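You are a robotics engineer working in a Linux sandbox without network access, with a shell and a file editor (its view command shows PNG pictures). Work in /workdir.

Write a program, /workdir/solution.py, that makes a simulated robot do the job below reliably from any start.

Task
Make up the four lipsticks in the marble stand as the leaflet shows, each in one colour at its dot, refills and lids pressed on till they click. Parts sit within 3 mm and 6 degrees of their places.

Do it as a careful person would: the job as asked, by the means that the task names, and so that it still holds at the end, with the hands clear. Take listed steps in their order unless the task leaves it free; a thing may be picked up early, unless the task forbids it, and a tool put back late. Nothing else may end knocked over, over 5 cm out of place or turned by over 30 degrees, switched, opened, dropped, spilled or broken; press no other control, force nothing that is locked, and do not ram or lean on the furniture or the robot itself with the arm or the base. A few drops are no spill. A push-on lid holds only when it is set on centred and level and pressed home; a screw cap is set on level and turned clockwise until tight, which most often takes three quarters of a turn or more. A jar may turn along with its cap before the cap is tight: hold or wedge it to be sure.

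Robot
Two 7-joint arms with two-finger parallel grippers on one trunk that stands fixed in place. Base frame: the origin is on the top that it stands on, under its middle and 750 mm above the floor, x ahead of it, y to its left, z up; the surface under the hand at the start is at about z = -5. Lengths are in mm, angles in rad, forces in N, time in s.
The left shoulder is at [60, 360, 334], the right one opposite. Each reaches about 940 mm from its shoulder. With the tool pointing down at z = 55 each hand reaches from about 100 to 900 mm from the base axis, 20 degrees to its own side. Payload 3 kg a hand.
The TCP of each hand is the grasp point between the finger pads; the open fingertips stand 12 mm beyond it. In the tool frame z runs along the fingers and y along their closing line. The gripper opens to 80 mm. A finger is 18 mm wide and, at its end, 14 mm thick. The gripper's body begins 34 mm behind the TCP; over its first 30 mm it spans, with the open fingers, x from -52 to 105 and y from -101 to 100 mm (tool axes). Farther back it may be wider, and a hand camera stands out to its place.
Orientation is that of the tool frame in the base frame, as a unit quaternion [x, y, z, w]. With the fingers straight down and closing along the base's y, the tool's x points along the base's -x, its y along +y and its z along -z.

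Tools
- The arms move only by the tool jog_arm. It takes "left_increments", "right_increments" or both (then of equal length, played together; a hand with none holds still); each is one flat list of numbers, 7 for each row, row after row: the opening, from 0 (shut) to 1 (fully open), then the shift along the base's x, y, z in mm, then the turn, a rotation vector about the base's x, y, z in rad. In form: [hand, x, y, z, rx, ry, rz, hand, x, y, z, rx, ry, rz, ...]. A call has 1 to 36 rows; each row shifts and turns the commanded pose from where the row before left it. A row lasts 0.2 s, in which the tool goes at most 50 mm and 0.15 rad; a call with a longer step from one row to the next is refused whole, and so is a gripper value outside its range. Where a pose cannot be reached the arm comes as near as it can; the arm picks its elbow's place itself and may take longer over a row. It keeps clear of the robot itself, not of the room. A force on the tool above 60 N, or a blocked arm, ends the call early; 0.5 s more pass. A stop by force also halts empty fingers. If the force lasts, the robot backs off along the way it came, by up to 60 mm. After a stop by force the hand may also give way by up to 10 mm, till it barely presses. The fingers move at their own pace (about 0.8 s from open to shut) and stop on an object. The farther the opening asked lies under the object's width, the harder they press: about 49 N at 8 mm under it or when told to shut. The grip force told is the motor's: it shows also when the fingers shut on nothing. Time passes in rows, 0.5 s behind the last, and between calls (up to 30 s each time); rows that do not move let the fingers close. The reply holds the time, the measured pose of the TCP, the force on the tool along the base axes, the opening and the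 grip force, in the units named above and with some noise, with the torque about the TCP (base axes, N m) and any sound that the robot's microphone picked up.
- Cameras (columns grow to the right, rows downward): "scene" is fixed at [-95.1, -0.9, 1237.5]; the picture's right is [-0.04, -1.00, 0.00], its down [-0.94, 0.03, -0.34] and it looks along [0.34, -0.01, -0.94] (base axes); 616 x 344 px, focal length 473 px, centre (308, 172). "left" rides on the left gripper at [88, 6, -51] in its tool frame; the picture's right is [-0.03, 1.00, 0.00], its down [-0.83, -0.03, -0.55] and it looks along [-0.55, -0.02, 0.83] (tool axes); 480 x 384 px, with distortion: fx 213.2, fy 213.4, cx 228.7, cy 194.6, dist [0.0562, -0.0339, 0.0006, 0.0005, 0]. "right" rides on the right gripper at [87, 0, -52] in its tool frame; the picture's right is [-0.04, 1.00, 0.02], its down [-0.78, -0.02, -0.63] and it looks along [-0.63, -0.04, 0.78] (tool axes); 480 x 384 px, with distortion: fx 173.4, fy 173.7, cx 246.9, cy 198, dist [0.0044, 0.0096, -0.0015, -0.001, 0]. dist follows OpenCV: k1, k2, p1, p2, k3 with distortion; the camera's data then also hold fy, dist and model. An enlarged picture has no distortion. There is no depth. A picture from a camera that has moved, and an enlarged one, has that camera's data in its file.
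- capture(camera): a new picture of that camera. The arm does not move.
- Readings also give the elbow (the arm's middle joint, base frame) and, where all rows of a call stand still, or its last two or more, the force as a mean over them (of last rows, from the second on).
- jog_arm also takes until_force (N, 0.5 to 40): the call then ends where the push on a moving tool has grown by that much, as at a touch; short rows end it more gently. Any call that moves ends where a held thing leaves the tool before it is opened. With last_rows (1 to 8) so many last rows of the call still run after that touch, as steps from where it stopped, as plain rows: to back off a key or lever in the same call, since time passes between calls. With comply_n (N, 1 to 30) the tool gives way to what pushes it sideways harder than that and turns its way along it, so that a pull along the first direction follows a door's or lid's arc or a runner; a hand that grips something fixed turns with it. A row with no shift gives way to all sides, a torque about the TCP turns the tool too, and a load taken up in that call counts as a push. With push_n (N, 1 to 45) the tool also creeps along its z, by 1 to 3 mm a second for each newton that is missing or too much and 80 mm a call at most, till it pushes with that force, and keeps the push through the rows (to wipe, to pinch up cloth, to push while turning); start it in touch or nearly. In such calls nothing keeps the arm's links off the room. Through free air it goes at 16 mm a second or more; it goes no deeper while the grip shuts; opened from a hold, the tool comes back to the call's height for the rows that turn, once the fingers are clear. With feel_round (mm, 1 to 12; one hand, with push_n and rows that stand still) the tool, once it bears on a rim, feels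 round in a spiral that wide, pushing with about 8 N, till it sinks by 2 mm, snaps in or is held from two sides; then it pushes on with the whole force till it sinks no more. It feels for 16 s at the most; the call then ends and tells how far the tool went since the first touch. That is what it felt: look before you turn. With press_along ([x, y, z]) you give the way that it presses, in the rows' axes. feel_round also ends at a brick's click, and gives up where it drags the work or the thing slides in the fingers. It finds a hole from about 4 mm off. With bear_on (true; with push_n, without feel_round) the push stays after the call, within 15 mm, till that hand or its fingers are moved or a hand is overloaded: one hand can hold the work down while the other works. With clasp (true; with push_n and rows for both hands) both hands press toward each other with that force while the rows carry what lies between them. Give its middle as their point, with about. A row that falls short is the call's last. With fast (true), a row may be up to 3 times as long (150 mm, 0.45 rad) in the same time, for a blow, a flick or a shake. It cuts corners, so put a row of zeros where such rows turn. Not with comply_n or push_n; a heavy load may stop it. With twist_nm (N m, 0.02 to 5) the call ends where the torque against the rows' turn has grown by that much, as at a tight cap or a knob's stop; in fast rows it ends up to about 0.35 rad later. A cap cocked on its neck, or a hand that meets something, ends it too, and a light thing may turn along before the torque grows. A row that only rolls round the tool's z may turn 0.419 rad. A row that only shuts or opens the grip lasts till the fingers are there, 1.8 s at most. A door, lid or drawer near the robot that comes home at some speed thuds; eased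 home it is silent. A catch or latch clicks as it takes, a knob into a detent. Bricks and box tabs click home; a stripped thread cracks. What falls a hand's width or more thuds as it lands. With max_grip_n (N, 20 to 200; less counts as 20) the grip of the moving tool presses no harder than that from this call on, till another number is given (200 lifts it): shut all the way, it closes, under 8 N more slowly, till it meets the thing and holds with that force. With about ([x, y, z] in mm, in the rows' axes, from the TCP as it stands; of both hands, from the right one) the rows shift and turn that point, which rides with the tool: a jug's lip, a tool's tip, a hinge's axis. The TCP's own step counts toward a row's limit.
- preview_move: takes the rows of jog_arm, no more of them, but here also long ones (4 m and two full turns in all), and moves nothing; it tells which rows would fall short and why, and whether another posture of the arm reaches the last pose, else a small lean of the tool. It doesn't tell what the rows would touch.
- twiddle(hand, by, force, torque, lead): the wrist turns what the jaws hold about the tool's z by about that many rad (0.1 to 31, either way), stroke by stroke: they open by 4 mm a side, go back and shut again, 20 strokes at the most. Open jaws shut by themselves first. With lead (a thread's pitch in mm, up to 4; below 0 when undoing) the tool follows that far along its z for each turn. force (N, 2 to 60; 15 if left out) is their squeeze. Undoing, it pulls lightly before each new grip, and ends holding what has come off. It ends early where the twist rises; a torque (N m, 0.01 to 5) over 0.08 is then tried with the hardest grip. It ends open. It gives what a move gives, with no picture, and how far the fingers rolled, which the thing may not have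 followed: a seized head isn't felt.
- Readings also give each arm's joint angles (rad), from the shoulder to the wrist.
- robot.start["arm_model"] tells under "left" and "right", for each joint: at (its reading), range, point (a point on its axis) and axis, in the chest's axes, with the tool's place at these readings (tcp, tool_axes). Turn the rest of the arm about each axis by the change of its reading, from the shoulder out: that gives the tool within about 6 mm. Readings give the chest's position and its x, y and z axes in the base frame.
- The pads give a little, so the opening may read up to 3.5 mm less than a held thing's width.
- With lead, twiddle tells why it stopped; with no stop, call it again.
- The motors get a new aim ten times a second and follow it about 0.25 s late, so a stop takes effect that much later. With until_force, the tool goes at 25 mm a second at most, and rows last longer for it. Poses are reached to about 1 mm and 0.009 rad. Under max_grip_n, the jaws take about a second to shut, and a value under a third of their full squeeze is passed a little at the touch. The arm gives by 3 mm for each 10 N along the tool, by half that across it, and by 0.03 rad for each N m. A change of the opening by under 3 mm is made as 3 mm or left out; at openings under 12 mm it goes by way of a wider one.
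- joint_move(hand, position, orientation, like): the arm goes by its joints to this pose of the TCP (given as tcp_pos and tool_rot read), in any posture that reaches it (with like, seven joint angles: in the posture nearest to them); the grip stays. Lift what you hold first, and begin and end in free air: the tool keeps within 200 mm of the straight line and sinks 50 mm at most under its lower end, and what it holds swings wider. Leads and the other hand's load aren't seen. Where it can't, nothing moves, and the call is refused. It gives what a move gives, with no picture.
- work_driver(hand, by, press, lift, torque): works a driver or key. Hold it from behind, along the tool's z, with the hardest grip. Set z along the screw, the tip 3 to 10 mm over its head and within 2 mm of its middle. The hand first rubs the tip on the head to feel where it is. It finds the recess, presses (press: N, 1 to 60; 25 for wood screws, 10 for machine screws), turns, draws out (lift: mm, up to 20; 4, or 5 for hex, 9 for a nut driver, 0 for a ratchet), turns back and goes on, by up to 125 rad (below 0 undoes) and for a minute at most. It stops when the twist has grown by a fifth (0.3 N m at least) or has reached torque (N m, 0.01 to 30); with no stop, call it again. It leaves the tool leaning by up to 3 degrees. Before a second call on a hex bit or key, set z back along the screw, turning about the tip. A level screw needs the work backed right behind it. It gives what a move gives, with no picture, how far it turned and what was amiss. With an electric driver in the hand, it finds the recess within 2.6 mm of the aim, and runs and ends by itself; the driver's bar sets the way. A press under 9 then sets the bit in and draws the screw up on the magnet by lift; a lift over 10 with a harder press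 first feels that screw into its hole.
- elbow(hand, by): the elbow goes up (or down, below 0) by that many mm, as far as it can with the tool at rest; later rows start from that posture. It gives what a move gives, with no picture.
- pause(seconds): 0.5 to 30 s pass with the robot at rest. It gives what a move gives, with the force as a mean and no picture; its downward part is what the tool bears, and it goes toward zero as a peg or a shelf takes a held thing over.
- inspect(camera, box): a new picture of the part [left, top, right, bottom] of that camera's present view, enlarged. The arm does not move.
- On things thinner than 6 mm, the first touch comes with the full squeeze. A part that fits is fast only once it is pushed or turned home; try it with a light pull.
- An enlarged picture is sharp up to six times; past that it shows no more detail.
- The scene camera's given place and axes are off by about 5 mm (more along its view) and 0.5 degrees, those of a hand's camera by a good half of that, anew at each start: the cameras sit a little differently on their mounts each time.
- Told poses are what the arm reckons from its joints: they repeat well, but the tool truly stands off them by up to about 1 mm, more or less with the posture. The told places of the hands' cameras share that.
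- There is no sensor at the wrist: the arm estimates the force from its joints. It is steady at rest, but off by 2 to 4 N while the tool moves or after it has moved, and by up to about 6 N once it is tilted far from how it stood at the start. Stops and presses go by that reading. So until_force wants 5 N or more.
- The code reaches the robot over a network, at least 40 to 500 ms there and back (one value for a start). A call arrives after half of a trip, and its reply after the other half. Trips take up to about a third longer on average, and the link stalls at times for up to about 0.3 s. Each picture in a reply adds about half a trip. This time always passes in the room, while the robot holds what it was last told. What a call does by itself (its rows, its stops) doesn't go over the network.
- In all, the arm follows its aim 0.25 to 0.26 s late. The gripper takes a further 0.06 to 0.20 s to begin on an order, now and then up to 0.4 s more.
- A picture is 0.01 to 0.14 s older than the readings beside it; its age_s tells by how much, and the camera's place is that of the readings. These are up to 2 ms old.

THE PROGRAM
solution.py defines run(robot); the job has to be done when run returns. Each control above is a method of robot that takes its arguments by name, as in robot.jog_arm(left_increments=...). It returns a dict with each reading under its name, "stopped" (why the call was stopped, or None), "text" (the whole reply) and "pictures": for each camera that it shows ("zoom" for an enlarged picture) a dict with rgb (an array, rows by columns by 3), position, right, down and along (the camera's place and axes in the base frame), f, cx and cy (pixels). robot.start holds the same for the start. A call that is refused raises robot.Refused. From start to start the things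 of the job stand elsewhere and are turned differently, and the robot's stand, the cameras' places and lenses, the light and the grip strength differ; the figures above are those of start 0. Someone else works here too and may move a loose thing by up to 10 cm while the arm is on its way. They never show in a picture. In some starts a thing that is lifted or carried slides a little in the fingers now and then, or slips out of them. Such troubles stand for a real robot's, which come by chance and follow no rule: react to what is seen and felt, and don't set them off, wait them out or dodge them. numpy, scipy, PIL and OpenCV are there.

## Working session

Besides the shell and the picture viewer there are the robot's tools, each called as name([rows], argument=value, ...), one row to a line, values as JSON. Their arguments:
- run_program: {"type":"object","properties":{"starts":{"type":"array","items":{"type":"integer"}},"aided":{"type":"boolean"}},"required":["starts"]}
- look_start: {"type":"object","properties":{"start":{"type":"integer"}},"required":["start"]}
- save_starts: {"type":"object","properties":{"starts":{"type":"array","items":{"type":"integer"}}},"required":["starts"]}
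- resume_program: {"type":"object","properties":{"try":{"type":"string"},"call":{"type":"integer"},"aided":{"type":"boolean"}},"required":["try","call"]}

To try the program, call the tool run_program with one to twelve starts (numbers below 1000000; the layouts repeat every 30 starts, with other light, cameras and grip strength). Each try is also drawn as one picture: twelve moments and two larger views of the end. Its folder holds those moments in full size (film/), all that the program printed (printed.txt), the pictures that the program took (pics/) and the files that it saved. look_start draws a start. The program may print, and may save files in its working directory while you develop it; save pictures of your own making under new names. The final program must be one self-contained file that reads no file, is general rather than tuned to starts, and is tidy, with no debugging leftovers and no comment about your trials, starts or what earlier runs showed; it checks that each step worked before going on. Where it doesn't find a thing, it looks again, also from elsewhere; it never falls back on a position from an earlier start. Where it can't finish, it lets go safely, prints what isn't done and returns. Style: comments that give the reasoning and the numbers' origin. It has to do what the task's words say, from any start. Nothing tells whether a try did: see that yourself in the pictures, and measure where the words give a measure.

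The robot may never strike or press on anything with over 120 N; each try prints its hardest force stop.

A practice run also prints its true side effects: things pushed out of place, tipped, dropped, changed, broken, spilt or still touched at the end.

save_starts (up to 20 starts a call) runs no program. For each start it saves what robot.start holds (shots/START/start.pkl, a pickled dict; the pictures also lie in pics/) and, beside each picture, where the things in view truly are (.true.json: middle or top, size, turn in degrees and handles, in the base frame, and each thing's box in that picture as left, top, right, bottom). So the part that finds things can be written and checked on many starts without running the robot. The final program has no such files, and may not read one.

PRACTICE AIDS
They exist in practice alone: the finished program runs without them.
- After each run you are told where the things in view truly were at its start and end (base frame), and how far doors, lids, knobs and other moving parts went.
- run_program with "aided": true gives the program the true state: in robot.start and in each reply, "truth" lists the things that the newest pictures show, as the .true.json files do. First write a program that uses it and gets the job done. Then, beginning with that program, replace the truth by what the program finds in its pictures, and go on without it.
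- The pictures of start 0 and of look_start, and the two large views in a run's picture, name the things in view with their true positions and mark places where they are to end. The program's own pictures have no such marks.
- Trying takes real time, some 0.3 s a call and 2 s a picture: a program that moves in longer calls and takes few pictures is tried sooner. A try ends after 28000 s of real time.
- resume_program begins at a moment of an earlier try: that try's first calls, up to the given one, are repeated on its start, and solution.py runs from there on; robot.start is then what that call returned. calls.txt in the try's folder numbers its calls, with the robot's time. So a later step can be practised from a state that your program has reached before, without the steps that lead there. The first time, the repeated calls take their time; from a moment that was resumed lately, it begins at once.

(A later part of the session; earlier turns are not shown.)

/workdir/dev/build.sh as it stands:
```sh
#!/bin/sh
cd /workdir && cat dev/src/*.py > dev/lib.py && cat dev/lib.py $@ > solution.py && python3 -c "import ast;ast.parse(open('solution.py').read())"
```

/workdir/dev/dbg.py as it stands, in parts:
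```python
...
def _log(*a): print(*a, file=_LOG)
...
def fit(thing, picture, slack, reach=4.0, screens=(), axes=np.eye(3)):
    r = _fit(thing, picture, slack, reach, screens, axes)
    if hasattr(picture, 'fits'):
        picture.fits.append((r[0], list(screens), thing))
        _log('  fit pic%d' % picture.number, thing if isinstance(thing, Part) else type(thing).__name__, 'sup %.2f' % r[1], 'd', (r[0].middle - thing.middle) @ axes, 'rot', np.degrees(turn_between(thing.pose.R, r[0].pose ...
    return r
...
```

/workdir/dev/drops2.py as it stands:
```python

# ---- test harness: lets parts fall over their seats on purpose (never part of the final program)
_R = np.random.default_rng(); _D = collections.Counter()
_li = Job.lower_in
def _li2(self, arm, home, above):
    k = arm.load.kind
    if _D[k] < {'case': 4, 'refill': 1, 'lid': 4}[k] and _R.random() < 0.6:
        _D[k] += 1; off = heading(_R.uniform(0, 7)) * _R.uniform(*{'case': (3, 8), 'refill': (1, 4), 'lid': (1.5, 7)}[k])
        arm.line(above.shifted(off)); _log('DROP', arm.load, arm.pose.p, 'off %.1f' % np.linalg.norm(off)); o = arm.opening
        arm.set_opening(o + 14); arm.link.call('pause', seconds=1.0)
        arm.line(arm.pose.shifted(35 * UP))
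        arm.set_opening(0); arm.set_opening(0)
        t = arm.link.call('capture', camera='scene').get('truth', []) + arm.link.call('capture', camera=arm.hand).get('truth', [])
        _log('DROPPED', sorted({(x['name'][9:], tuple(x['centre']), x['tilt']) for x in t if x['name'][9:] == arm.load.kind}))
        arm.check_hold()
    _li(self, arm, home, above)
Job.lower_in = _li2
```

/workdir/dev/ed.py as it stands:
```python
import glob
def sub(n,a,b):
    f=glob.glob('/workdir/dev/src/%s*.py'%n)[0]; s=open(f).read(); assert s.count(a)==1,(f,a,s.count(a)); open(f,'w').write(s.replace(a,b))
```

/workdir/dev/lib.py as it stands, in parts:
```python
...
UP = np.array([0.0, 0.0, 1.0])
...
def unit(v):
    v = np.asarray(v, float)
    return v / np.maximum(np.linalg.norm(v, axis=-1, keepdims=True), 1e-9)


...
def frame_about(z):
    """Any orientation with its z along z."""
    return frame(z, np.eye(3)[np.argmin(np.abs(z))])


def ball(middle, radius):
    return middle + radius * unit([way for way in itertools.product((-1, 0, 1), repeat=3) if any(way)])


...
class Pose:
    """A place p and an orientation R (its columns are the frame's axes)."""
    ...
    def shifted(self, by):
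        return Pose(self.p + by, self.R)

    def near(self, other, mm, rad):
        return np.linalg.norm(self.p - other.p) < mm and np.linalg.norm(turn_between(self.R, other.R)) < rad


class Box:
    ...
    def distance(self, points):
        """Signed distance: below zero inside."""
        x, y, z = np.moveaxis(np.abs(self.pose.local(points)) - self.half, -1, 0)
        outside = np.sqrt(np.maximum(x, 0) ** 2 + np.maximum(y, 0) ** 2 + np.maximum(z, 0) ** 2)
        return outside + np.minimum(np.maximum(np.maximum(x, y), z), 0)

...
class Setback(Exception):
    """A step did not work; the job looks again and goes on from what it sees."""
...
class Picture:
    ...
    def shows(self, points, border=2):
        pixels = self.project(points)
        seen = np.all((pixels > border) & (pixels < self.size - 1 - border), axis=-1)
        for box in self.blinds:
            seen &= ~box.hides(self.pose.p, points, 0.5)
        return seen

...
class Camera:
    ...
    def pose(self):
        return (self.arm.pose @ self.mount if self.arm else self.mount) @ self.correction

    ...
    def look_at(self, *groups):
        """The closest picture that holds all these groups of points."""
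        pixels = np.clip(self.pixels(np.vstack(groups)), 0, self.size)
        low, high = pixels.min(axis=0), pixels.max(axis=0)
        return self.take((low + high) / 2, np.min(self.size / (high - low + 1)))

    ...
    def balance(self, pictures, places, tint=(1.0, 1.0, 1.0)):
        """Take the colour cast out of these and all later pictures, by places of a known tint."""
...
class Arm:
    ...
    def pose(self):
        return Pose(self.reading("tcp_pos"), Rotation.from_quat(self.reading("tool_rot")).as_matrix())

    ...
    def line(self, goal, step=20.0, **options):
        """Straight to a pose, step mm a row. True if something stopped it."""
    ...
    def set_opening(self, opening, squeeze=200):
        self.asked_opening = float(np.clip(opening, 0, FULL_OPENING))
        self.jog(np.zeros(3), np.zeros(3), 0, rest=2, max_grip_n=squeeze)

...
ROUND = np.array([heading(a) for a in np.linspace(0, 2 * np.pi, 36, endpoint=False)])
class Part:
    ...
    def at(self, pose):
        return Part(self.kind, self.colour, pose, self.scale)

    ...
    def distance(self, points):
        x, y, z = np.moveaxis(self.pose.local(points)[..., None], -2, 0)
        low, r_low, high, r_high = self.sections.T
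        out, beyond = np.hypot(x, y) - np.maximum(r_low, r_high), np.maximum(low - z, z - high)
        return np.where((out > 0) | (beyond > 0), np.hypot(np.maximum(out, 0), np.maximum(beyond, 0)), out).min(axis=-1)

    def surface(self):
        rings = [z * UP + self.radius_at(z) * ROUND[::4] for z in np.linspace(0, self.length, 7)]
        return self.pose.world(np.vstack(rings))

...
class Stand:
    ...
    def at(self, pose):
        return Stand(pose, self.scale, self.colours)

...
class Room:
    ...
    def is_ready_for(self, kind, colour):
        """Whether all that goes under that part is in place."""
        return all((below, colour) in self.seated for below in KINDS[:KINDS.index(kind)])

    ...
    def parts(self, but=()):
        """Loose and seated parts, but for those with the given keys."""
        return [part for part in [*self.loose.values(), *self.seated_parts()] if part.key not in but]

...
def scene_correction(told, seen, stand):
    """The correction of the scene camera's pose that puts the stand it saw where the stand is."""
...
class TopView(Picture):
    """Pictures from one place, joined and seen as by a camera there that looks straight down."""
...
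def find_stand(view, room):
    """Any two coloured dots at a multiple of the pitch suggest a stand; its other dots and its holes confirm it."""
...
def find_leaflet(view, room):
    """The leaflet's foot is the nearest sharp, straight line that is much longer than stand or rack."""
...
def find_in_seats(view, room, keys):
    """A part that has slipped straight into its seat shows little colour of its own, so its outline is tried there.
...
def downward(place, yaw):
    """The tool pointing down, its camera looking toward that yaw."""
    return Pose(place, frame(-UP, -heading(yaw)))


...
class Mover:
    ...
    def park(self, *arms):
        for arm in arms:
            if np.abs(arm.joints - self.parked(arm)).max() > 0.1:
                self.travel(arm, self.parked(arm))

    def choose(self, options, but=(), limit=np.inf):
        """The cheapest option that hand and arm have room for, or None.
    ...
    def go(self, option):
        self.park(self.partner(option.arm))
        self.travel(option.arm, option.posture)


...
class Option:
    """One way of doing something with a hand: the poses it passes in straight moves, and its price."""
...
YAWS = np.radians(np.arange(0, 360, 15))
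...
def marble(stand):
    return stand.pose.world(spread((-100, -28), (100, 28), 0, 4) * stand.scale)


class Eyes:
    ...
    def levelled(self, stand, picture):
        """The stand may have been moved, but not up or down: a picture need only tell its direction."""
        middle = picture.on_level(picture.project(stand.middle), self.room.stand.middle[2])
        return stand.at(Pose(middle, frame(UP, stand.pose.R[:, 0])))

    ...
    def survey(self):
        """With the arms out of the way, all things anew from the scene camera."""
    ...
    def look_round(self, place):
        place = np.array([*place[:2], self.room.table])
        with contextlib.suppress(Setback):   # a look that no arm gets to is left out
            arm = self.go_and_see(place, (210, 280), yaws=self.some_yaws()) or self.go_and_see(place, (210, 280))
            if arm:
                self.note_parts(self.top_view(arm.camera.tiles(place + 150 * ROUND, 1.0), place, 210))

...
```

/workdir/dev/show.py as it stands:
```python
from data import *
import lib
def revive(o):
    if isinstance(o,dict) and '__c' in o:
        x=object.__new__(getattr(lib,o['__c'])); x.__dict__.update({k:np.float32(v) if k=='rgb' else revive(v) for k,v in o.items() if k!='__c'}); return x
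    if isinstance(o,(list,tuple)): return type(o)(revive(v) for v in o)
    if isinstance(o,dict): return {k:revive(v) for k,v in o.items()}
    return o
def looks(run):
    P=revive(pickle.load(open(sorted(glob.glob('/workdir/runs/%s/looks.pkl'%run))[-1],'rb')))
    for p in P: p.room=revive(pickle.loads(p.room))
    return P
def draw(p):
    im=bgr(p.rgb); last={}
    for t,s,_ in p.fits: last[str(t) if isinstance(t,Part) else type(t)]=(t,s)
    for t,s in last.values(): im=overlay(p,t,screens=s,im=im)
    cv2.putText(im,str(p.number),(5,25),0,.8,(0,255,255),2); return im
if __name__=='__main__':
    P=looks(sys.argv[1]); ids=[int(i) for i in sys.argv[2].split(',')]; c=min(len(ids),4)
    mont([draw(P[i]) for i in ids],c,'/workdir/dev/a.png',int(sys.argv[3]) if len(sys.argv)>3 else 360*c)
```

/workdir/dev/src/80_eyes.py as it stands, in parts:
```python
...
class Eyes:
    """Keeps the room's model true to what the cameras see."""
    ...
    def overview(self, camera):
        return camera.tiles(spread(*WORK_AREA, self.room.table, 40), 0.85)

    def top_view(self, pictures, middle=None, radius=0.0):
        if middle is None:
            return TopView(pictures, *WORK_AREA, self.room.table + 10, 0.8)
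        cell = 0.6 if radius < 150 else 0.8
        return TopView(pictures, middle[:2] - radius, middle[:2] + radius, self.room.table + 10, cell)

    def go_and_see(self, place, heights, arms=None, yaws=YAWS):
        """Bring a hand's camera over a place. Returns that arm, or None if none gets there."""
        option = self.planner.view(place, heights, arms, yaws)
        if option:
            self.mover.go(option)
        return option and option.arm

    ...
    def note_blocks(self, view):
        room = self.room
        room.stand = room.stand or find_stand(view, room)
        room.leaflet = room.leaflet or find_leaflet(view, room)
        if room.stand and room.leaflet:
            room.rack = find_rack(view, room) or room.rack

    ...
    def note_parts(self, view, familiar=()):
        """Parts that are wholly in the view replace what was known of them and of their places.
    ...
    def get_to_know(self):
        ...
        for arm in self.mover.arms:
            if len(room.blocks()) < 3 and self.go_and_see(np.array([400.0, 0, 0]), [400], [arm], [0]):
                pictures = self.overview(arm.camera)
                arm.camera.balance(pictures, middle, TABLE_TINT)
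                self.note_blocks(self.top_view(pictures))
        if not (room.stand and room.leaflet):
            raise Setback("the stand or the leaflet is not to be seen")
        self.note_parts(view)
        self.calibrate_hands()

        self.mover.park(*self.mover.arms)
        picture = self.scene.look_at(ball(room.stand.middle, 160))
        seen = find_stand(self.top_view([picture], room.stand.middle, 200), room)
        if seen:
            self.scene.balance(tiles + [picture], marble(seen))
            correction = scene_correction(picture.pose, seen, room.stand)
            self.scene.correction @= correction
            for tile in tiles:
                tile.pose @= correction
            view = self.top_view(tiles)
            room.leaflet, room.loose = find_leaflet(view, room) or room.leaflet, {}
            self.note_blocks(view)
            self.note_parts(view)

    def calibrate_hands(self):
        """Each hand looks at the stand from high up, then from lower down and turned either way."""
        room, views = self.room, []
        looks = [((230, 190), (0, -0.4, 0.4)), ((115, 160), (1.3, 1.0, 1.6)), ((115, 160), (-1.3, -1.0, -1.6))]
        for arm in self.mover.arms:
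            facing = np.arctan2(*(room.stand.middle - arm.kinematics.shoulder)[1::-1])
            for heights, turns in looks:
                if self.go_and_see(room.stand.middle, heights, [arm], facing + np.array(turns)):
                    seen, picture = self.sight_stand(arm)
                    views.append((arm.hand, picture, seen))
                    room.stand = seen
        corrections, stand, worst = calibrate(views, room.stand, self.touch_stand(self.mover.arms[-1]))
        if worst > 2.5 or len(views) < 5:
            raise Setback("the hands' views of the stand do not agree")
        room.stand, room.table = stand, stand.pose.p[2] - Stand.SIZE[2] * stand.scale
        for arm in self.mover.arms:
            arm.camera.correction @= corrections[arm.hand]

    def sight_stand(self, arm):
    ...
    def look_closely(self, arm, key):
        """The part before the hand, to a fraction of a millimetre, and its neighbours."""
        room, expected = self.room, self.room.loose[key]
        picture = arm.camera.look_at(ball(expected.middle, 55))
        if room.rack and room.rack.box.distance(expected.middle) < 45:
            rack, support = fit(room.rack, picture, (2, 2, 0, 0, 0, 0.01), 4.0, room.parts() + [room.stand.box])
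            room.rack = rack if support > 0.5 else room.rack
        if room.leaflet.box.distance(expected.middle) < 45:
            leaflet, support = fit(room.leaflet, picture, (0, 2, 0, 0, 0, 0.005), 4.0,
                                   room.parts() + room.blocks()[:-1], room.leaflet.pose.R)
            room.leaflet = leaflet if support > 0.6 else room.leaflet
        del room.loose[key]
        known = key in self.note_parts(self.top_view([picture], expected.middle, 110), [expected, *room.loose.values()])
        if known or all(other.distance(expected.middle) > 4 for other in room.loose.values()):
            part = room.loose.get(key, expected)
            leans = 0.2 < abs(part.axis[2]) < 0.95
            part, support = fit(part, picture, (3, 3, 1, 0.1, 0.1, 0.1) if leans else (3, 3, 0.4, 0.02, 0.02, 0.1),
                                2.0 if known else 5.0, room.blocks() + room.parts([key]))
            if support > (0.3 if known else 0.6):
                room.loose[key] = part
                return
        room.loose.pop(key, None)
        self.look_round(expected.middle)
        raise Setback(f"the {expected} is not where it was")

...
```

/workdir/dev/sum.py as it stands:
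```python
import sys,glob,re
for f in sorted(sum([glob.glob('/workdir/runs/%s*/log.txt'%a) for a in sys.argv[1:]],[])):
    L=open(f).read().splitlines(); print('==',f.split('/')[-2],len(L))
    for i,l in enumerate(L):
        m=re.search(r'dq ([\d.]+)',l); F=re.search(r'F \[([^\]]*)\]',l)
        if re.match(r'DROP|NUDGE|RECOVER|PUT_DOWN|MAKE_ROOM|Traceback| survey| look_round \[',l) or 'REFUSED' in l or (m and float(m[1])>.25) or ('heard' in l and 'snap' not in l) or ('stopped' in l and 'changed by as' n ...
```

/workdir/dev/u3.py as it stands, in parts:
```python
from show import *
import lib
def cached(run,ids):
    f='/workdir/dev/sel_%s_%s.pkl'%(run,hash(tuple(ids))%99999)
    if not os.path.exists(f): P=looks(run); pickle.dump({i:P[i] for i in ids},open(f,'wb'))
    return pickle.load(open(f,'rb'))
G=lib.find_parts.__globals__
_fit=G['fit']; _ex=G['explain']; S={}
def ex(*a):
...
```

View /workdir/dev/a.png

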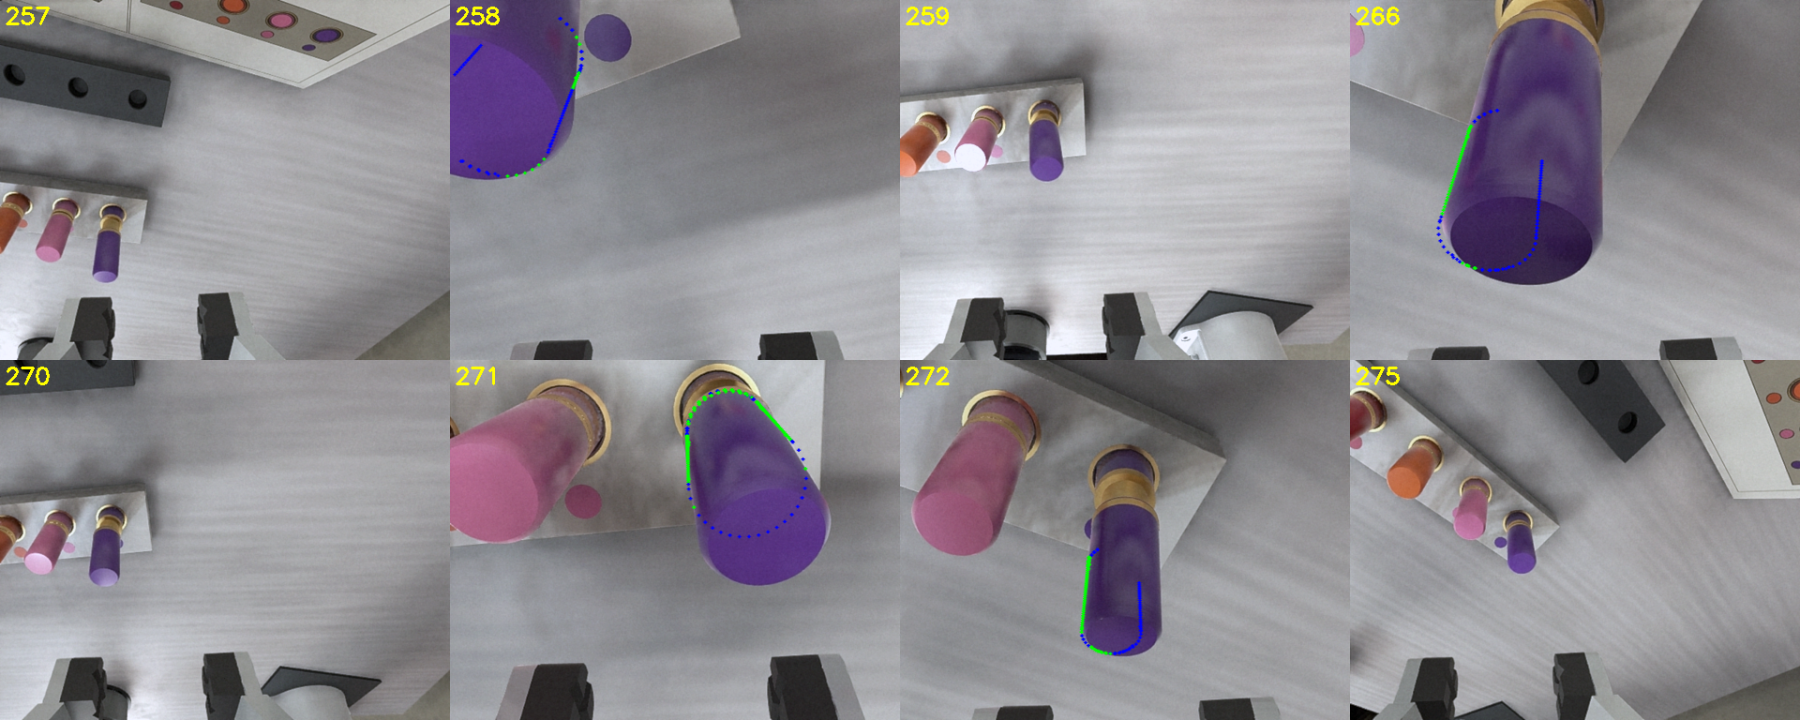

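```bash
cd /workdir/dev && python3 - <<'E'
from ed import sub
sub('60','''    """A part that has slipped straight into its seat shows little colour of its own, so its outline is tried there.

    Not so a case's: from above, the gold ring of an empty hole would pass for it.
    """
    fits = [fit(room.stand.seat(*key), view, (1, 1, 2, 0, 0, 0), 3.0, [room.stand.box] + room.parts())
            for key in keys if key[0] != "case" and room.is_ready_for(*key)]
    return [part for part, support in fits if support > 0.45]
''','''    """A part that has slipped onto its seat shows little colour of its own, so its outline is tried there.

    Not so a case's: from above, the gold ring of an empty hole would pass for it.
    """
    found = []
    for seat in (room.stand.seat(*key) for key in keys if key[0] != "case" and room.is_ready_for(*key)):
        screens = [room.stand.box] + [part for part in room.parts() if part.key != ("refill", seat.colour)]
        fits = [fit(seat, view, (1, 1, 2, 0, 0, 0), 3.0, screens)]
        # A lid may jam, leaning, a third of the way down the sleeve. A guess with so much freedom has to fit better.
        for way in ROUND[::6] if seat.kind == "lid" else ():
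            jammed = seat.at(Pose(seat.pose.p + 15 * UP, frame_about(unit(UP + 0.2 * way))))
            part, support = fit(jammed, view, (1.5, 1.5, 2, 0.06, 0.06, 0), 4.0, screens)
            fits.append((part, support - 0.1))
        part, support = max(fits, key=lambda fitted: fitted[1])
        if support > 0.45:
            found.append(part)
    return found
''')
sub('60','''                # A case that falls on its hole may stick in the mouth, leaning by about 40 degrees.
                for way in ROUND[::2] if kind == "case" and np.linalg.norm(foot - place) < 40 else ():
                    yield kind, unit(UP + 0.8 * way), rim + 11 * scale, 0.0, np.array([*foot[:2], rim - 3]), 0.95
''','''            # A case that falls on a hole may stick in its mouth, leaning by 30 to 75 degrees.
            if kind == "case" and np.linalg.norm(foot - place) < 40:
                for lean, way in itertools.product(np.radians([36, 54, 72]), ROUND[::2]):
                    axis = np.cos(lean) * UP + np.sin(lean) * way
                    middle = np.array([*foot[:2], rim]) + (7 * way + 10.5 * UP) * scale
                    yield kind, axis, middle[2], 0.0, middle - axis * part.length / 2, 0.95
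''')
sub('80','''        if seen:
            self.scene.balance(tiles + [picture], marble(seen))
''','''        if seen:
            # The stand is the cameras' common mark, which it can only be if nobody has moved it meanwhile.
            before = find_stand(view, room) or seen
            if not self.levelled(before, view).pose.near(self.levelled(seen, picture).pose, 4, 0.03):
                raise Setback("the stand has been moved")
            self.scene.balance(tiles + [picture], marble(seen))
''')
sub('80','''        room.loose.pop(key, None)
        self.look_round(expected.middle)
''','''        room.loose.pop(key, None)
        if room.rack and room.rack.box.distance(expected.pose.p) < 0:   # the rack may have been moved with it
            self.survey()
        self.look_round(expected.middle)
''')
E
./build.sh dev/dbg.py; cat > u8.py <<'E'
from u3 import *
import u3,time
for run,ids,key in (('047_start6',list(range(176,277)),('lid',3)),('047_start14',list(range(143,165)),('lid',3))):
    P=cached(run,ids); o=[]
    for p in P.values():
        room=p.room; room.leaflet=room.leaflet.at(room.leaflet.pose); s=room.stand.seat(*key)
        if not p.shows(s.surface()+10*UP).all(): continue
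        room.loose.pop(key,None)
        v=TopView([p],s.middle[:2]-150,s.middle[:2]+150,room.table+10,.8); L=[]
        G['fit']=lambda *a:(L.append(u3._fit(*a)),L[-1])[1]
        t=time.time(); r=lib.find_in_seats(v,room,[key])
        o.append('%d%s %.2f/%.2f %s'%(p.number,'s' if p.pose.p[2]>1000 else '',L[0][1],max(l[1] for l in L[1:]),r and (r[0].middle.round().astype(int).tolist(),round(np.degrees(np.arccos(min(1,r[0].axis[2])))))))
    print('; '.join(o),time.time()-t)
E
python3 u8.py
```

```text
186 0.08/0.20 []; 191s 0.31/0.75 ([354, 24, 74], 12); 194s 0.13/0.74 ([355, 24, 75], 12); 197 0.15/0.87 ([354, 24, 72], 11); 211s 0.32/0.75 ([355, 24, 75], 11); 214s 0.16/0.79 ([355, 24, 75], 12); 217 0.23/0.76 ([352, 25, 72], 12); 231s 0.31/0.73 ([355, 24, 75], 11); 234s 0.15/0.74 ([355, 24, 75], 12); 237 0.15/0.84 ([354, 24, 72], 11); 251s 0.31/0.75 ([355, 24, 75], 11); 254s 0.15/0.80 ([355, 24, 75], 12); 257 0.31/0.82 ([352, 24, 73], 11); 259 0.36/0.82 ([353, 24, 74], 8); 260 0.19/0.95 ([354, 25, 74], 12); 261 0.17/0.85 ([354, 24, 74], 13); 265 0.20/0.68 ([353, 24, 72], 11); 266 0.51/0.77 ([353, 24, 73], 8); 267 0.12/0.78 ([354, 25, 74], 10); 268 0.15/0.79 ([354, 25, 74], 9); 270 0.19/0.78 ([354, 25, 74], 10); 271 0.60/0.89 ([354, 24, 73], 9); 272 0.24/0.70 ([354, 24, 73], 10); 273 0.38/0.71 ([354, 24, 73], 8); 275 0.71/0.53 ([356, 26, 59], 0); 276 0.73/0.61 ([356, 26, 59], 0) 0.26973795890808105
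144 0.00/0.18 []; 150s 0.13/0.86 ([320, 99, 81], 12); 163 0.73/0.47 ([321, 103, 66], 0); 164 0.80/0.55 ([320, 104, 66], 0) 0.27838897705078125
```

```bash
cd /workdir/dev && sed -n 1,140p src/30_robot.py | sed -n '/^class Camera/,$p'
```

```text
class Camera:
    """Takes enlarged pictures, and corrects their told poses by what was measured."""

    def __init__(self, link, name, arm=None):
        self.link, self.name, self.arm = link, name, arm
        self.lens = link.call("capture", camera=name)["pictures"][name]
        self.size = np.array(self.lens["rgb"].shape[1::-1], float)
        self.correction = Pose(np.zeros(3), np.eye(3))
        self.gain = np.ones(3, np.float32)
        self.mounts = []
        self.note_mount(self.lens)

    @staticmethod
    def told(data):
        axes = np.column_stack([data["right"], data["down"], data["along"]])
        return Pose(data["position"], Rotation.from_matrix(axes).as_matrix())

    def note_mount(self, data):
        """The tool's turn is told to 3 digits only, so the mount is a mean over the first pictures."""
        if len(self.mounts) < 9:
            self.mounts.append(self.arm.pose.inverse() @ self.told(data) if self.arm else self.told(data))
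            self.mount = Pose(np.mean([m.p for m in self.mounts], axis=0),
                              Rotation.from_matrix([m.R for m in self.mounts]).mean().as_matrix())

    @property
    def pose(self):
        return (self.arm.pose @ self.mount if self.arm else self.mount) @ self.correction

    def pixels(self, points):
        """Where points lie in the plain view; good enough to aim an enlargement."""
        local = self.pose.local(points)
        return [self.lens["cx"], self.lens["cy"]] + self.lens["f"] * local[..., :2] / np.maximum(local[..., 2:], 1.0)

    def take(self, middle=None, zoom=1.0):
        half = self.size / 2 / np.clip(zoom, 1.0, 6.0)
        middle = half if middle is None else np.clip(middle, half, self.size - half)
        box = [int(round(v)) for v in (*(middle - half), *(middle + half))]
        data = self.link.call("inspect", camera=self.name, box=box)["pictures"]["zoom"]
        self.note_mount(data)
        tool = self.told(data) @ self.mount.inverse() if self.arm else None
        blinds = [b.carried(tool) for b in self.arm.blinds()] if self.arm else []
        # cx and cy count from the picture's corner, array indices from the first pixel's middle.
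        return Picture(np.float32(data["rgb"]) * self.gain, data["f"], (data["cx"] - 0.5, data["cy"] - 0.5),
                       self.told(data) @ self.correction, tool, blinds)

    def look_at(self, *groups):
        """The closest picture that holds all these groups of points."""
        pixels = np.clip(self.pixels(np.vstack(groups)), 0, self.size)
        low, high = pixels.min(axis=0), pixels.max(axis=0)
        return self.take((low + high) / 2, np.min(self.size / (high - low + 1)))

    def tiles(self, places, detail):
        """Overlapping pictures of the places, at about detail mm a pixel."""
        zoom = np.clip(np.linalg.norm(places.mean(axis=0) - self.pose.p) / self.lens["f"] / detail, 1, 6)
        pixels, span = self.pixels(places), self.size / zoom
        low, high = np.clip([pixels.min(axis=0), pixels.max(axis=0)], 0, self.size)
        counts = np.maximum(np.ceil((high - low - span) / (0.94 * span)), 0).astype(int) + 1
        middles = itertools.product(*map(np.linspace, low + span / 2, high - span / 2, counts))
        return [self.take(middle, zoom) for middle in middles if (np.abs(pixels - middle) < span / 2).all(axis=1).any()]

    def balance(self, pictures, places, tint=(1.0, 1.0, 1.0)):
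        """Take the colour cast out of these and all later pictures, by places of a known tint."""
        seen = np.vstack([picture.sample(picture.project(places[None]))[0][picture.shows(places)]
                          for picture in pictures])
        if len(seen):
            cast = (np.median(seen, axis=0) + 1) / tint
            self.gain *= cast.mean() / cast
            for picture in pictures:
                picture.rgb *= cast.mean() / cast


class Link:
    """Calls the robot, keeps its newest readings, and notes when it hears a click."""
```

```bash
cd /workdir/dev && python3 - <<'E'
import re
from ed import sub
s=open('src/80_eyes.py').read()
a=s.index('''        self.calibrate_hands()

        self.mover.park'''); b=s.index('    def calibrate_hands(self):')
s=s[:a]+'''        self.calibrate_hands()
        self.calibrate_scene(find_stand(view, room))
        view = self.top_view(self.overview(self.scene))
        room.leaflet, room.loose = find_leaflet(view, room) or room.leaflet, {}
        self.note_blocks(view)
        self.note_parts(view)

    def calibrate_scene(self, before):
        """Its mark is the stand as the hands saw it, provided that nobody has moved it since the look before."""
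        room = self.room
        for attempt in range(3):
            arm = attempt and self.go_and_see(room.stand.middle, (190, 230))
            if arm:
                room.stand = self.levelled(*self.sight_stand(arm))
            self.mover.park(*self.mover.arms)
            picture = self.scene.look_at(ball(room.stand.middle, 160))
            seen = find_stand(self.top_view([picture], room.stand.middle, 200), room)
            if seen and before and self.levelled(seen, picture).pose.near(self.levelled(before, picture).pose, 4, 0.03):
                self.scene.balance([picture], marble(seen))
                self.scene.correction @= scene_correction(picture.pose, seen, room.stand)
                return
            before = seen

'''+s[b:]
open('src/80_eyes.py','w').write(s)
sub('80','0.2 < abs(part.axis[2]) < 0.95','0.1 < abs(part.axis[2]) < 0.995')
E
cat > shove.py <<'E'

# ---- test harness: shoves the stand after the hands' calibration (never part of the final program)
_ch = Eyes.calibrate_hands
def _ch2(self):
    _ch(self); st = self.room.stand; opts = []
    for side, arm, yaw in itertools.product((-1, 1), self.mover.arms, YAWS[::2]):
        way = side * st.pose.R[:, 0]; p = st.middle - way * (110 * st.scale + 22) + 2 * UP
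        if min(st.box.distance(q.surface() - way * 40).min() for q in self.room.parts()) > 3:
            opts.append(Option(arm, [downward(p + 70 * UP, yaw), downward(p, yaw), downward(p + 2 * way, yaw)], plays=(1.5,), grip=way))
    o = self.mover.choose(opts)
    if o:
        o.arm.set_opening(0); self.mover.go(o); o.arm.line(o.poses[1]); o.arm.line(o.poses[1].shifted(40 * o.grip), 4.0); o.arm.line(o.arm.pose.shifted(-5 * o.grip)); o.arm.line(o.arm.pose.shifted(70 * UP)); o.arm.set_opening(40); _log('DROPPED shoved')
Eyes.calibrate_hands = _ch2
E
sed -i "s/{'case': 4, 'refill': 1, 'lid': 4}/{'case': 3, 'refill': 0, 'lid': 5}/; s/< 0.6:/< 0.75:/; s/'lid': (1.5, 7)/'lid': (3, 7)/" drops2.py
./build.sh dev/dbg.py dev/drops2.py dev/shove.py; cat > u9.py <<'E'
from u3 import *
import u3
for run in ('047_start14','043_start12'):
    S=[]
    for p in looks(run):
        room=p.room
        if not (room.stand and room.leaflet): continue
        keys=[('lid',c) for c in range(4) if room.is_ready_for('lid',c) and ('lid',c) not in room.seated and ('lid',c) in room.loose and room.stand.box.distance(room.loose['lid',c].middle)>60]
        for key in keys[:2]:
            s=room.stand.seat(*key)
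            if not p.shows(s.surface()).all(): continue
            v=TopView([p],s.middle[:2]-110,s.middle[:2]+110,room.table+10,.8); L=[]
            G['fit']=lambda *a:(L.append(u3._fit(*a)),L[-1])[1]
            lib.find_in_seats(v,room,[key]); S.append((L[0][1],max(l[1] for l in L[1:])))
    S=np.array(S); print(run,len(S),np.sort(S,axis=0)[-4:].T)
E
python3 u9.py
```

```text
047_start14 15 [[0.13 0.14 0.15 0.19]
 [0.24 0.3  0.33 0.35]]
043_start12 16 [[0.12 0.14 0.25 0.27]
 [0.32 0.32 0.32 0.33]]
```

run_program(starts=[21,6,13], aided=true)

```text
start 21: the program ran to its end; ended at 1135 s after 840 calls; force stops 0; side effects: none; picture: runs/048_start21/film.png
truly, at the start (base frame, mm): lipstick stand middle [309.0, 71.0, 8.0], turned 174.0 degrees; lipstick case middle [257.0, -19.0, 13.0], turned -147.0 degrees; lipstick case middle [358.0, 1.0, 13.0], turned -88.0 degrees; lipstick case middle [378.0, 269.0, 13.0], turned -143.0 degrees; lipstick case middle [473.0, 172.0, 13.0], turned -63.0 degrees; lipstick refill middle [482.0, 3.0, 29.0], turned 163.0 degrees; lipstick lid middle [317.0, 161.0, 7.0], turned 5.0 degrees; lipstick refill middle [327.0, -82.0, 5.0], turned -130.0 degrees; lipstick lid middle [418.0, -155.0, 7.0], turned -62.0 degrees; lipstick refill middle [491.0, 49.0, 29.0], turned -39.0 degrees; lipstick lid middle [406.0, 149.0, 7.0], turned -49.0 degrees; lipstick refill middle [499.0, 95.0, 29.0], turned 157.0 degrees; lipstick lid middle [243.0, -281.0, 7.0], turned 97.0 degrees; leaflet middle [610.0, -63.0, 133.0], turned -99.0 degrees; refill rack middle [487.0, 26.0, 6.0], turned -100.0 degrees
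truly, at the end (base frame, mm): lipstick stand middle [280.0, 73.0, 8.0], turned 176.0 degrees; lipstick case middle [351.0, 54.0, 28.0], turned -175.0 degrees; lipstick case middle [303.0, 63.0, 21.0], turned -134.0 degrees; lipstick case middle [257.0, 67.0, 21.0], turned 168.0 degrees; lipstick case middle [210.0, 71.0, 21.0], turned -109.0 degrees; lipstick refill middle [482.0, 3.0, 29.0], turned 163.0 degrees; lipstick lid middle [317.0, 161.0, 7.0], turned 5.0 degrees; lipstick refill middle [303.0, 63.0, 49.0], turned 89.0 degrees; lipstick lid middle [303.0, 63.0, 60.0], turned -62.0 degrees; lipstick lid middle [257.0, 67.0, 60.0], turned -9.0 degrees; lipstick refill middle [210.0, 71.0, 49.0], turned -175.0 degrees; lipstick lid middle [210.0, 71.0, 60.0], turned 172.0 degrees
Setback: the red case has slipped out of the left hand.
Setback: the red case has slipped out of the right hand.
Setback: the pink case has slipped out of the right hand.
Setback: there is no room for a hand at the red case.
Setback: the pink case has shifted in the right hand.
Setback: there is no room for a hand at the red case.
Setback: there is no room for a hand at the red case.
Setback: there is no room for a hand at the red case.
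Setback: there is no room for a hand at the red case.
Setback: the pink lid has slipped out of the left hand.
Setback: the orange lid has slipped out of the left hand.
Setback: the purple lid has slipped out of the right hand.
Setback: the pink lid has slipped out of the right hand.
Setback: the orange lid has slipped out of the right hand.
Setback: the pink lid has shifted in the right hand.
Not in place: red case, red refill, red lid.

start 6: the program ran to its end; ended at 1383 s after 819 calls; force stops 1, the hardest at 73 N; side effects: none; picture: runs/048_start6/film.png
truly, at the start (base frame, mm): lipstick stand middle [326.0, 87.0, 7.0], turned -71.0 degrees; lipstick case middle [481.0, -20.0, 12.0], turned -161.0 degrees; lipstick case middle [226.0, -37.0, 12.0], turned -175.0 degrees; lipstick case middle [198.0, 145.0, 12.0], turned -130.0 degrees; lipstick case middle [236.0, 246.0, 12.0], turned -30.0 degrees; lipstick refill middle [440.0, 142.0, 28.0], turned 45.0 degrees; lipstick lid middle [124.0, 196.0, 6.0], turned -62.0 degrees; lipstick refill middle [412.0, 55.0, 4.0], turned 111.0 degrees; lipstick lid middle [379.0, -99.0, 6.0], turned 162.0 degrees; lipstick refill middle [266.0, 290.0, 4.0], turned -144.0 degrees; lipstick lid middle [217.0, 49.0, 6.0], turned -65.0 degrees; lipstick refill middle [389.0, 167.0, 4.0], turned 112.0 degrees; lipstick lid middle [408.0, -187.0, 6.0], turned -26.0 degrees; leaflet middle [581.0, 171.0, 134.0], turned -75.0 degrees; refill rack middle [447.0, 120.0, 5.0], turned -72.0 degrees
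truly, at the end (base frame, mm): lipstick stand middle [301.0, 68.0, 7.0], turned -71.0 degrees; lipstick case middle [286.0, 136.0, 20.0], turned 18.0 degrees; lipstick case middle [294.0, 90.0, 27.0], turned -121.0 degrees; lipstick case middle [316.0, 48.0, 20.0], turned 72.0 degrees; lipstick case middle [331.0, 3.0, 20.0], turned -117.0 degrees; lipstick lid middle [286.0, 136.0, 59.0], turned -180.0 degrees; lipstick refill middle [412.0, 55.0, 4.0], turned 111.0 degrees; lipstick lid middle [379.0, -99.0, 6.0], turned 162.0 degrees; lipstick lid middle [316.0, 48.0, 59.0], turned 14.0 degrees; lipstick refill middle [331.0, 3.0, 48.0], turned 115.0 degrees; lipstick lid middle [331.0, 3.0, 59.0], turned -34.0 degrees
Setback: the pink case has slipped out of the right hand.
Setback: the orange case has slipped out of the left hand.
Setback: the red case has slipped out of the right hand.
Setback: there is no room for a hand at the orange case.
Setback: there is no room for a hand at the orange case.
Setback: there is no room for a hand at the orange case.
Setback: there is no room for a hand at the orange case.
Setback: there is no room for a hand at the orange case.
Setback: there is no room for a hand at the orange case.
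Setback: the pink lid has slipped out of the left hand.
Setback: the purple lid has slipped out of the right hand.
Setback: the left hand did not get hold of the purple lid.
Setback: the purple lid has slipped out of the left hand.
Setback: the purple lid has slipped out of the left hand.
Setback: the purple lid has slipped out of the left hand.
Not in place: orange case, orange refill, orange lid.

start 13: the program ran to its end; ended at 1458 s after 1017 calls; force stops 0; side effects: none; picture: runs/048_start13/film.png
truly, at the start (base frame, mm): lipstick stand middle [329.0, 47.0, 9.0], turned -75.0 degrees; lipstick case middle [203.0, 214.0, 14.0], turned 95.0 degrees; lipstick case middle [285.0, 190.0, 14.0], turned 123.0 degrees; lipstick case middle [124.0, -39.0, 14.0], turned 138.0 degrees; lipstick case middle [261.0, -19.0, 14.0], turned -178.0 degrees; lipstick refill middle [438.0, 101.0, 30.0], turned 142.0 degrees; lipstick lid middle [374.0, -269.0, 8.0], turned 155.0 degrees; lipstick refill middle [414.0, -107.0, 5.0], turned 63.0 degrees; lipstick lid middle [153.0, -193.0, 8.0], turned 82.0 degrees; lipstick refill middle [443.0, 148.0, 30.0], turned 163.0 degrees; lipstick lid middle [350.0, 392.0, 8.0], turned 66.0 degrees; lipstick refill middle [433.0, 53.0, 30.0], turned 170.0 degrees; lipstick lid middle [296.0, -140.0, 8.0], turned 35.0 degrees; leaflet middle [588.0, 34.0, 127.0], turned -94.0 degrees; refill rack middle [435.0, 77.0, 7.0], turned -96.0 degrees
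truly, at the end (base frame, mm): lipstick stand middle [355.0, 11.0, 9.0], turned -69.0 degrees; lipstick case middle [336.0, 80.0, 22.0], turned -65.0 degrees; lipstick case middle [354.0, 36.0, 22.0], turned -143.0 degrees; lipstick case middle [370.0, -8.0, 22.0], turned 118.0 degrees; lipstick case middle [388.0, -52.0, 22.0], turned -153.0 degrees; lipstick refill middle [336.0, 80.0, 51.0], turned 140.0 degrees; lipstick lid middle [336.0, 80.0, 62.0], turned -169.0 degrees; lipstick lid middle [354.0, 36.0, 62.0], turned 78.0 degrees; lipstick lid middle [370.0, -8.0, 62.0], turned 30.0 degrees; lipstick lid middle [388.0, -52.0, 62.0], turned 67.0 degrees
Setback: the purple case has slipped out of the left hand.
Setback: the orange case has slipped out of the right hand.
Setback: the red case has slipped out of the right hand.
Setback: the red case has slipped out of the right hand.
Setback: the pink case has slipped out of the left hand.
Setback: the purple case has shifted in the right hand.
Setback: the stand is not where it was.
Setback: the purple lid has slipped out of the right hand.
Setback: the red lid has slipped out of the right hand.
Setback: the purple lid has slipped out of the left hand.
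Setback: the red lid has slipped out of the right hand.
Setback: the red lid has slipped out of the right hand.
All four lipsticks are made up.
```

```bash
cd /workdir/dev && python3 sum.py 048 | grep -v -E "survey|slipped|PUT_DOWN" | sed "s/\.0//g;s/('[a-z]*', //g;s/  */ /g" | cut -c1-120
```

```text
== 048_start13 1456
15 #25 26s joi l [331.2 53. 131.4] F [ 0.5 -2.4 0.8] o 80 dq 19 
43 DROPPED shoved
90 DROP purple case [369. -51.3 89.3] off 7.6
95 DROPPED [(124, -39, 14), 0), (286, 197, 14), 0), (356, -56, 29), 76)]
130 DROP orange case [342.8 33.4 88.7] off 6.9
135 DROPPED [(124, -39, 14), 0), (203, 214, 14), 0), (334, 44, 29), 71), (356, -56, 29), 76)]
165 #159 200s joi r [273.6 153.1 96.7] F [-1.9 0.1 -0.3] o 0 dq 0.14 stopped (right hand): the held thing left the tool;
209 DROP red case [325.9 76.5 89.8] off 6.6
214 DROPPED [(124, -39, 14), 0), (327, 92, 29), 67), (334, 44, 29), 71), (356, -56, 29), 76)]
242 #227 290s jog l [124.6 -37.7 105.4] F [-0.3 -1.4 -0.7] o 0 stopped in row 4 (left hand): the held thing left the too
243 #228 291s jog l [124.6 -37.7 105.3] F [-0.3 -1.5 -0.7] o 0 stopped in row 2 (left hand): the held thing left the too
426 MAKE_ROOM 3)
427 NUDGE 3)
475 RECOVER the purple case has shifted in the right hand
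525 RECOVER the stand is not where it was
649 #500 730s jog l [353.8 35.5 36.8] F [ 1.1 -1.2 1.2] o 21.2 stopped in row 5 (left hand): it sank and bears again, or
724 #540 790s joi l [336.2 80.1 120.8] F [ 1.5 0.4 -0.9] o 16 dq 0.26 
950 DROP purple lid [387.8 -47.5 139.6] off 5.3
955 DROPPED [(153, -193, 8), 90), (350, 392, 8), 90), (374, -269, 8), 90), (388, -52, 63), 0)]
1030 DROP red lid [336.2 75.4 139.8] off 5.4
1035 DROPPED [(153, -193, 8), 90), (336, 83, 76), 7), (350, 392, 8), 90), (388, -52, 63), 0)]
1227 DROP purple lid [391.9 -51. 139. ] off 4
1232 DROPPED [(336, 82, 75), 6), (354, 36, 62), 0), (370, -8, 62), 0), (388, -52, 63), 0)]
1265 DROP red lid [339.8 82.9 140.1] off 3.2
1270 DROPPED [(270, -17, 8), 90), (354, 36, 62), 0), (370, -8, 62), 0), (388, -52, 63), 0)]
1343 DROP red lid [338.7 83.3 139.7] off 3
1348 DROPPED [(337, 85, 78), 14), (354, 36, 62), 0), (370, -8, 62), 0), (388, -52, 63), 0)]
== 048_start21 1164
43 DROPPED shoved
207 DROP red case [351.1 62.9 87.3] off 3.5
212 DROPPED [(303, 64, 21), 0), (347, 43, 29), 90), (378, 269, 13), 0), (473, 172, 13), 0)]
285 DROP red case [350.8 67. 87.5] off 6.4
290 DROPPED [(303, 64, 21), 0), (350, 53, 28), 71), (378, 269, 13), 0), (473, 172, 13), 0)]
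359 DROP pink case [260.9 66.1 88.1] off 4.6
364 DROPPED [(209, 70, 21), 0), (249, 68, 28), 72), (303, 64, 21), 0), (350, 53, 28), 71)]
385 MAKE_ROOM 0)
386 NUDGE 0)
395 RECOVER there is no room for a hand at the red case
435 RECOVER the pink case has shifted in the right hand
481 MAKE_ROOM 0)
482 NUDGE 0)
491 RECOVER there is no room for a hand at the red case
509 MAKE_ROOM 0)
510 NUDGE 0)
519 RECOVER there is no room for a hand at the red case
537 MAKE_ROOM 0)
538 NUDGE 0)
547 RECOVER there is no room for a hand at the red case
565 MAKE_ROOM 0)
566 NUDGE 0)
575 RECOVER there is no room for a hand at the red case
669 #502 695s jog r [257.7 67.1 54.5] F [-0.2 0.5 0.4] o 15.4 stopped in row 5 (right hand): it sank and bears again, or
782 DROP pink lid [257.5 63.6 136.6] off 3.6
787 DROPPED [(243, -281, 7), 90), (257, 67, 61), 0), (317, 161, 7), 90), (418, -155, 7), 90)]
859 DROP orange lid [298. 58.6 136.5] off 6.4
864 DROPPED [(243, -281, 7), 90), (257, 67, 61), 0), (297, 64, 76), 16), (317, 161, 7), 90)]
919 DROP purple lid [216. 71.9 136.2] off 6.7
924 DROPPED [(209, 66, 75), 13), (257, 67, 61), 0), (297, 64, 76), 16), (317, 161, 7), 90)]
958 DROP pink lid [253.1 70.1 136.1] off 5.3
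963 DROPPED [(209, 66, 75), 13), (252, 70, 76), 16), (297, 64, 76), 16), (317, 161, 7), 90)]
1033 DROP orange lid [301.1 57.8 135.8] off 6.6
1038 DROPPED [(210, 71, 60), 0), (253, 70, 76), 16), (303, 64, 61), 0), (317, 161, 7), 90)]
1121 RECOVER the pink lid has shifted in the right hand
== 048_start6 1107
39 #42 69s jog r [365.1 -30.3 29.9] F [-0.2 0. 0.3] o 0 stopped in row 4 (right hand): the force on the tool passed its 
44 DROPPED shoved
90 DROP pink case [315.8 40.9 87.6] off 5.1
95 DROPPED [(226, -37, 12), 0), (236, 246, 12), 0), (315, 52, 27), 75), (481, -20, 12), 0)]
130 DROP orange case [304.3 91. 86.9] off 3.5
135 DROPPED [(236, 246, 12), 0), (294, 88, 27), 71), (315, 52, 27), 75), (481, -20, 12), 0)]
206 DROP red case [279.3 134.5 87. ] off 7
211 DROPPED [(291, 138, 27), 61), (294, 88, 27), 71), (315, 52, 27), 73), (330, 1, 20), 0)]
411 MAKE_ROOM 1)
412 NUDGE 1)
414 RECOVER there is no room for a hand at the orange case
425 MAKE_ROOM 1)
426 NUDGE 1)
428 RECOVER there is no room for a hand at the orange case
435 MAKE_ROOM 1)
436 NUDGE 1)
438 RECOVER there is no room for a hand at the orange case
445 MAKE_ROOM 1)
446 NUDGE 1)
448 RECOVER there is no room for a hand at the orange case
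455 MAKE_ROOM 1)
456 NUDGE 1)
458 RECOVER there is no room for a hand at the orange case
465 MAKE_ROOM 1)
466 NUDGE 1)
468 RECOVER there is no room for a hand at the orange case
698 DROP pink lid [318.3 45.1 136.1] off 3.3
703 DROPPED [(124, 196, 6), 90), (321, 45, 75), 17), (379, -99, 6), 90), (408, -187, 6), 90)]
810 DROP purple lid [329.6 9.7 136.9] off 5.8
815 DROPPED [(286, 136, 59), 0), (321, 45, 75), 17), (333, 9, 75), 15), (379, -99, 6), 90)]
903 RECOVER the left hand did not get hold of the purple lid
945 DROP purple lid [328.3 -1.2 136.2] off 5.3
950 DROPPED [(286, 136, 59), 0), (315, 48, 59), 0), (329, 0, 74), 12), (379, -99, 6), 90)]
1022 DROP purple lid [326.1 6. 136. ] off 5.1
1027 DROPPED [(286, 136, 59), 0), (315, 48, 59), 0), (331, 4, 60), 0), (379, -99, 6), 90)]
1059 DROP purple lid [328. 10.4 136.2] off 6.5
1064 DROPPED [(286, 136, 59), 0), (315, 48, 59), 0), (328, 10, 75), 17), (379, -99, 6), 90)]
```

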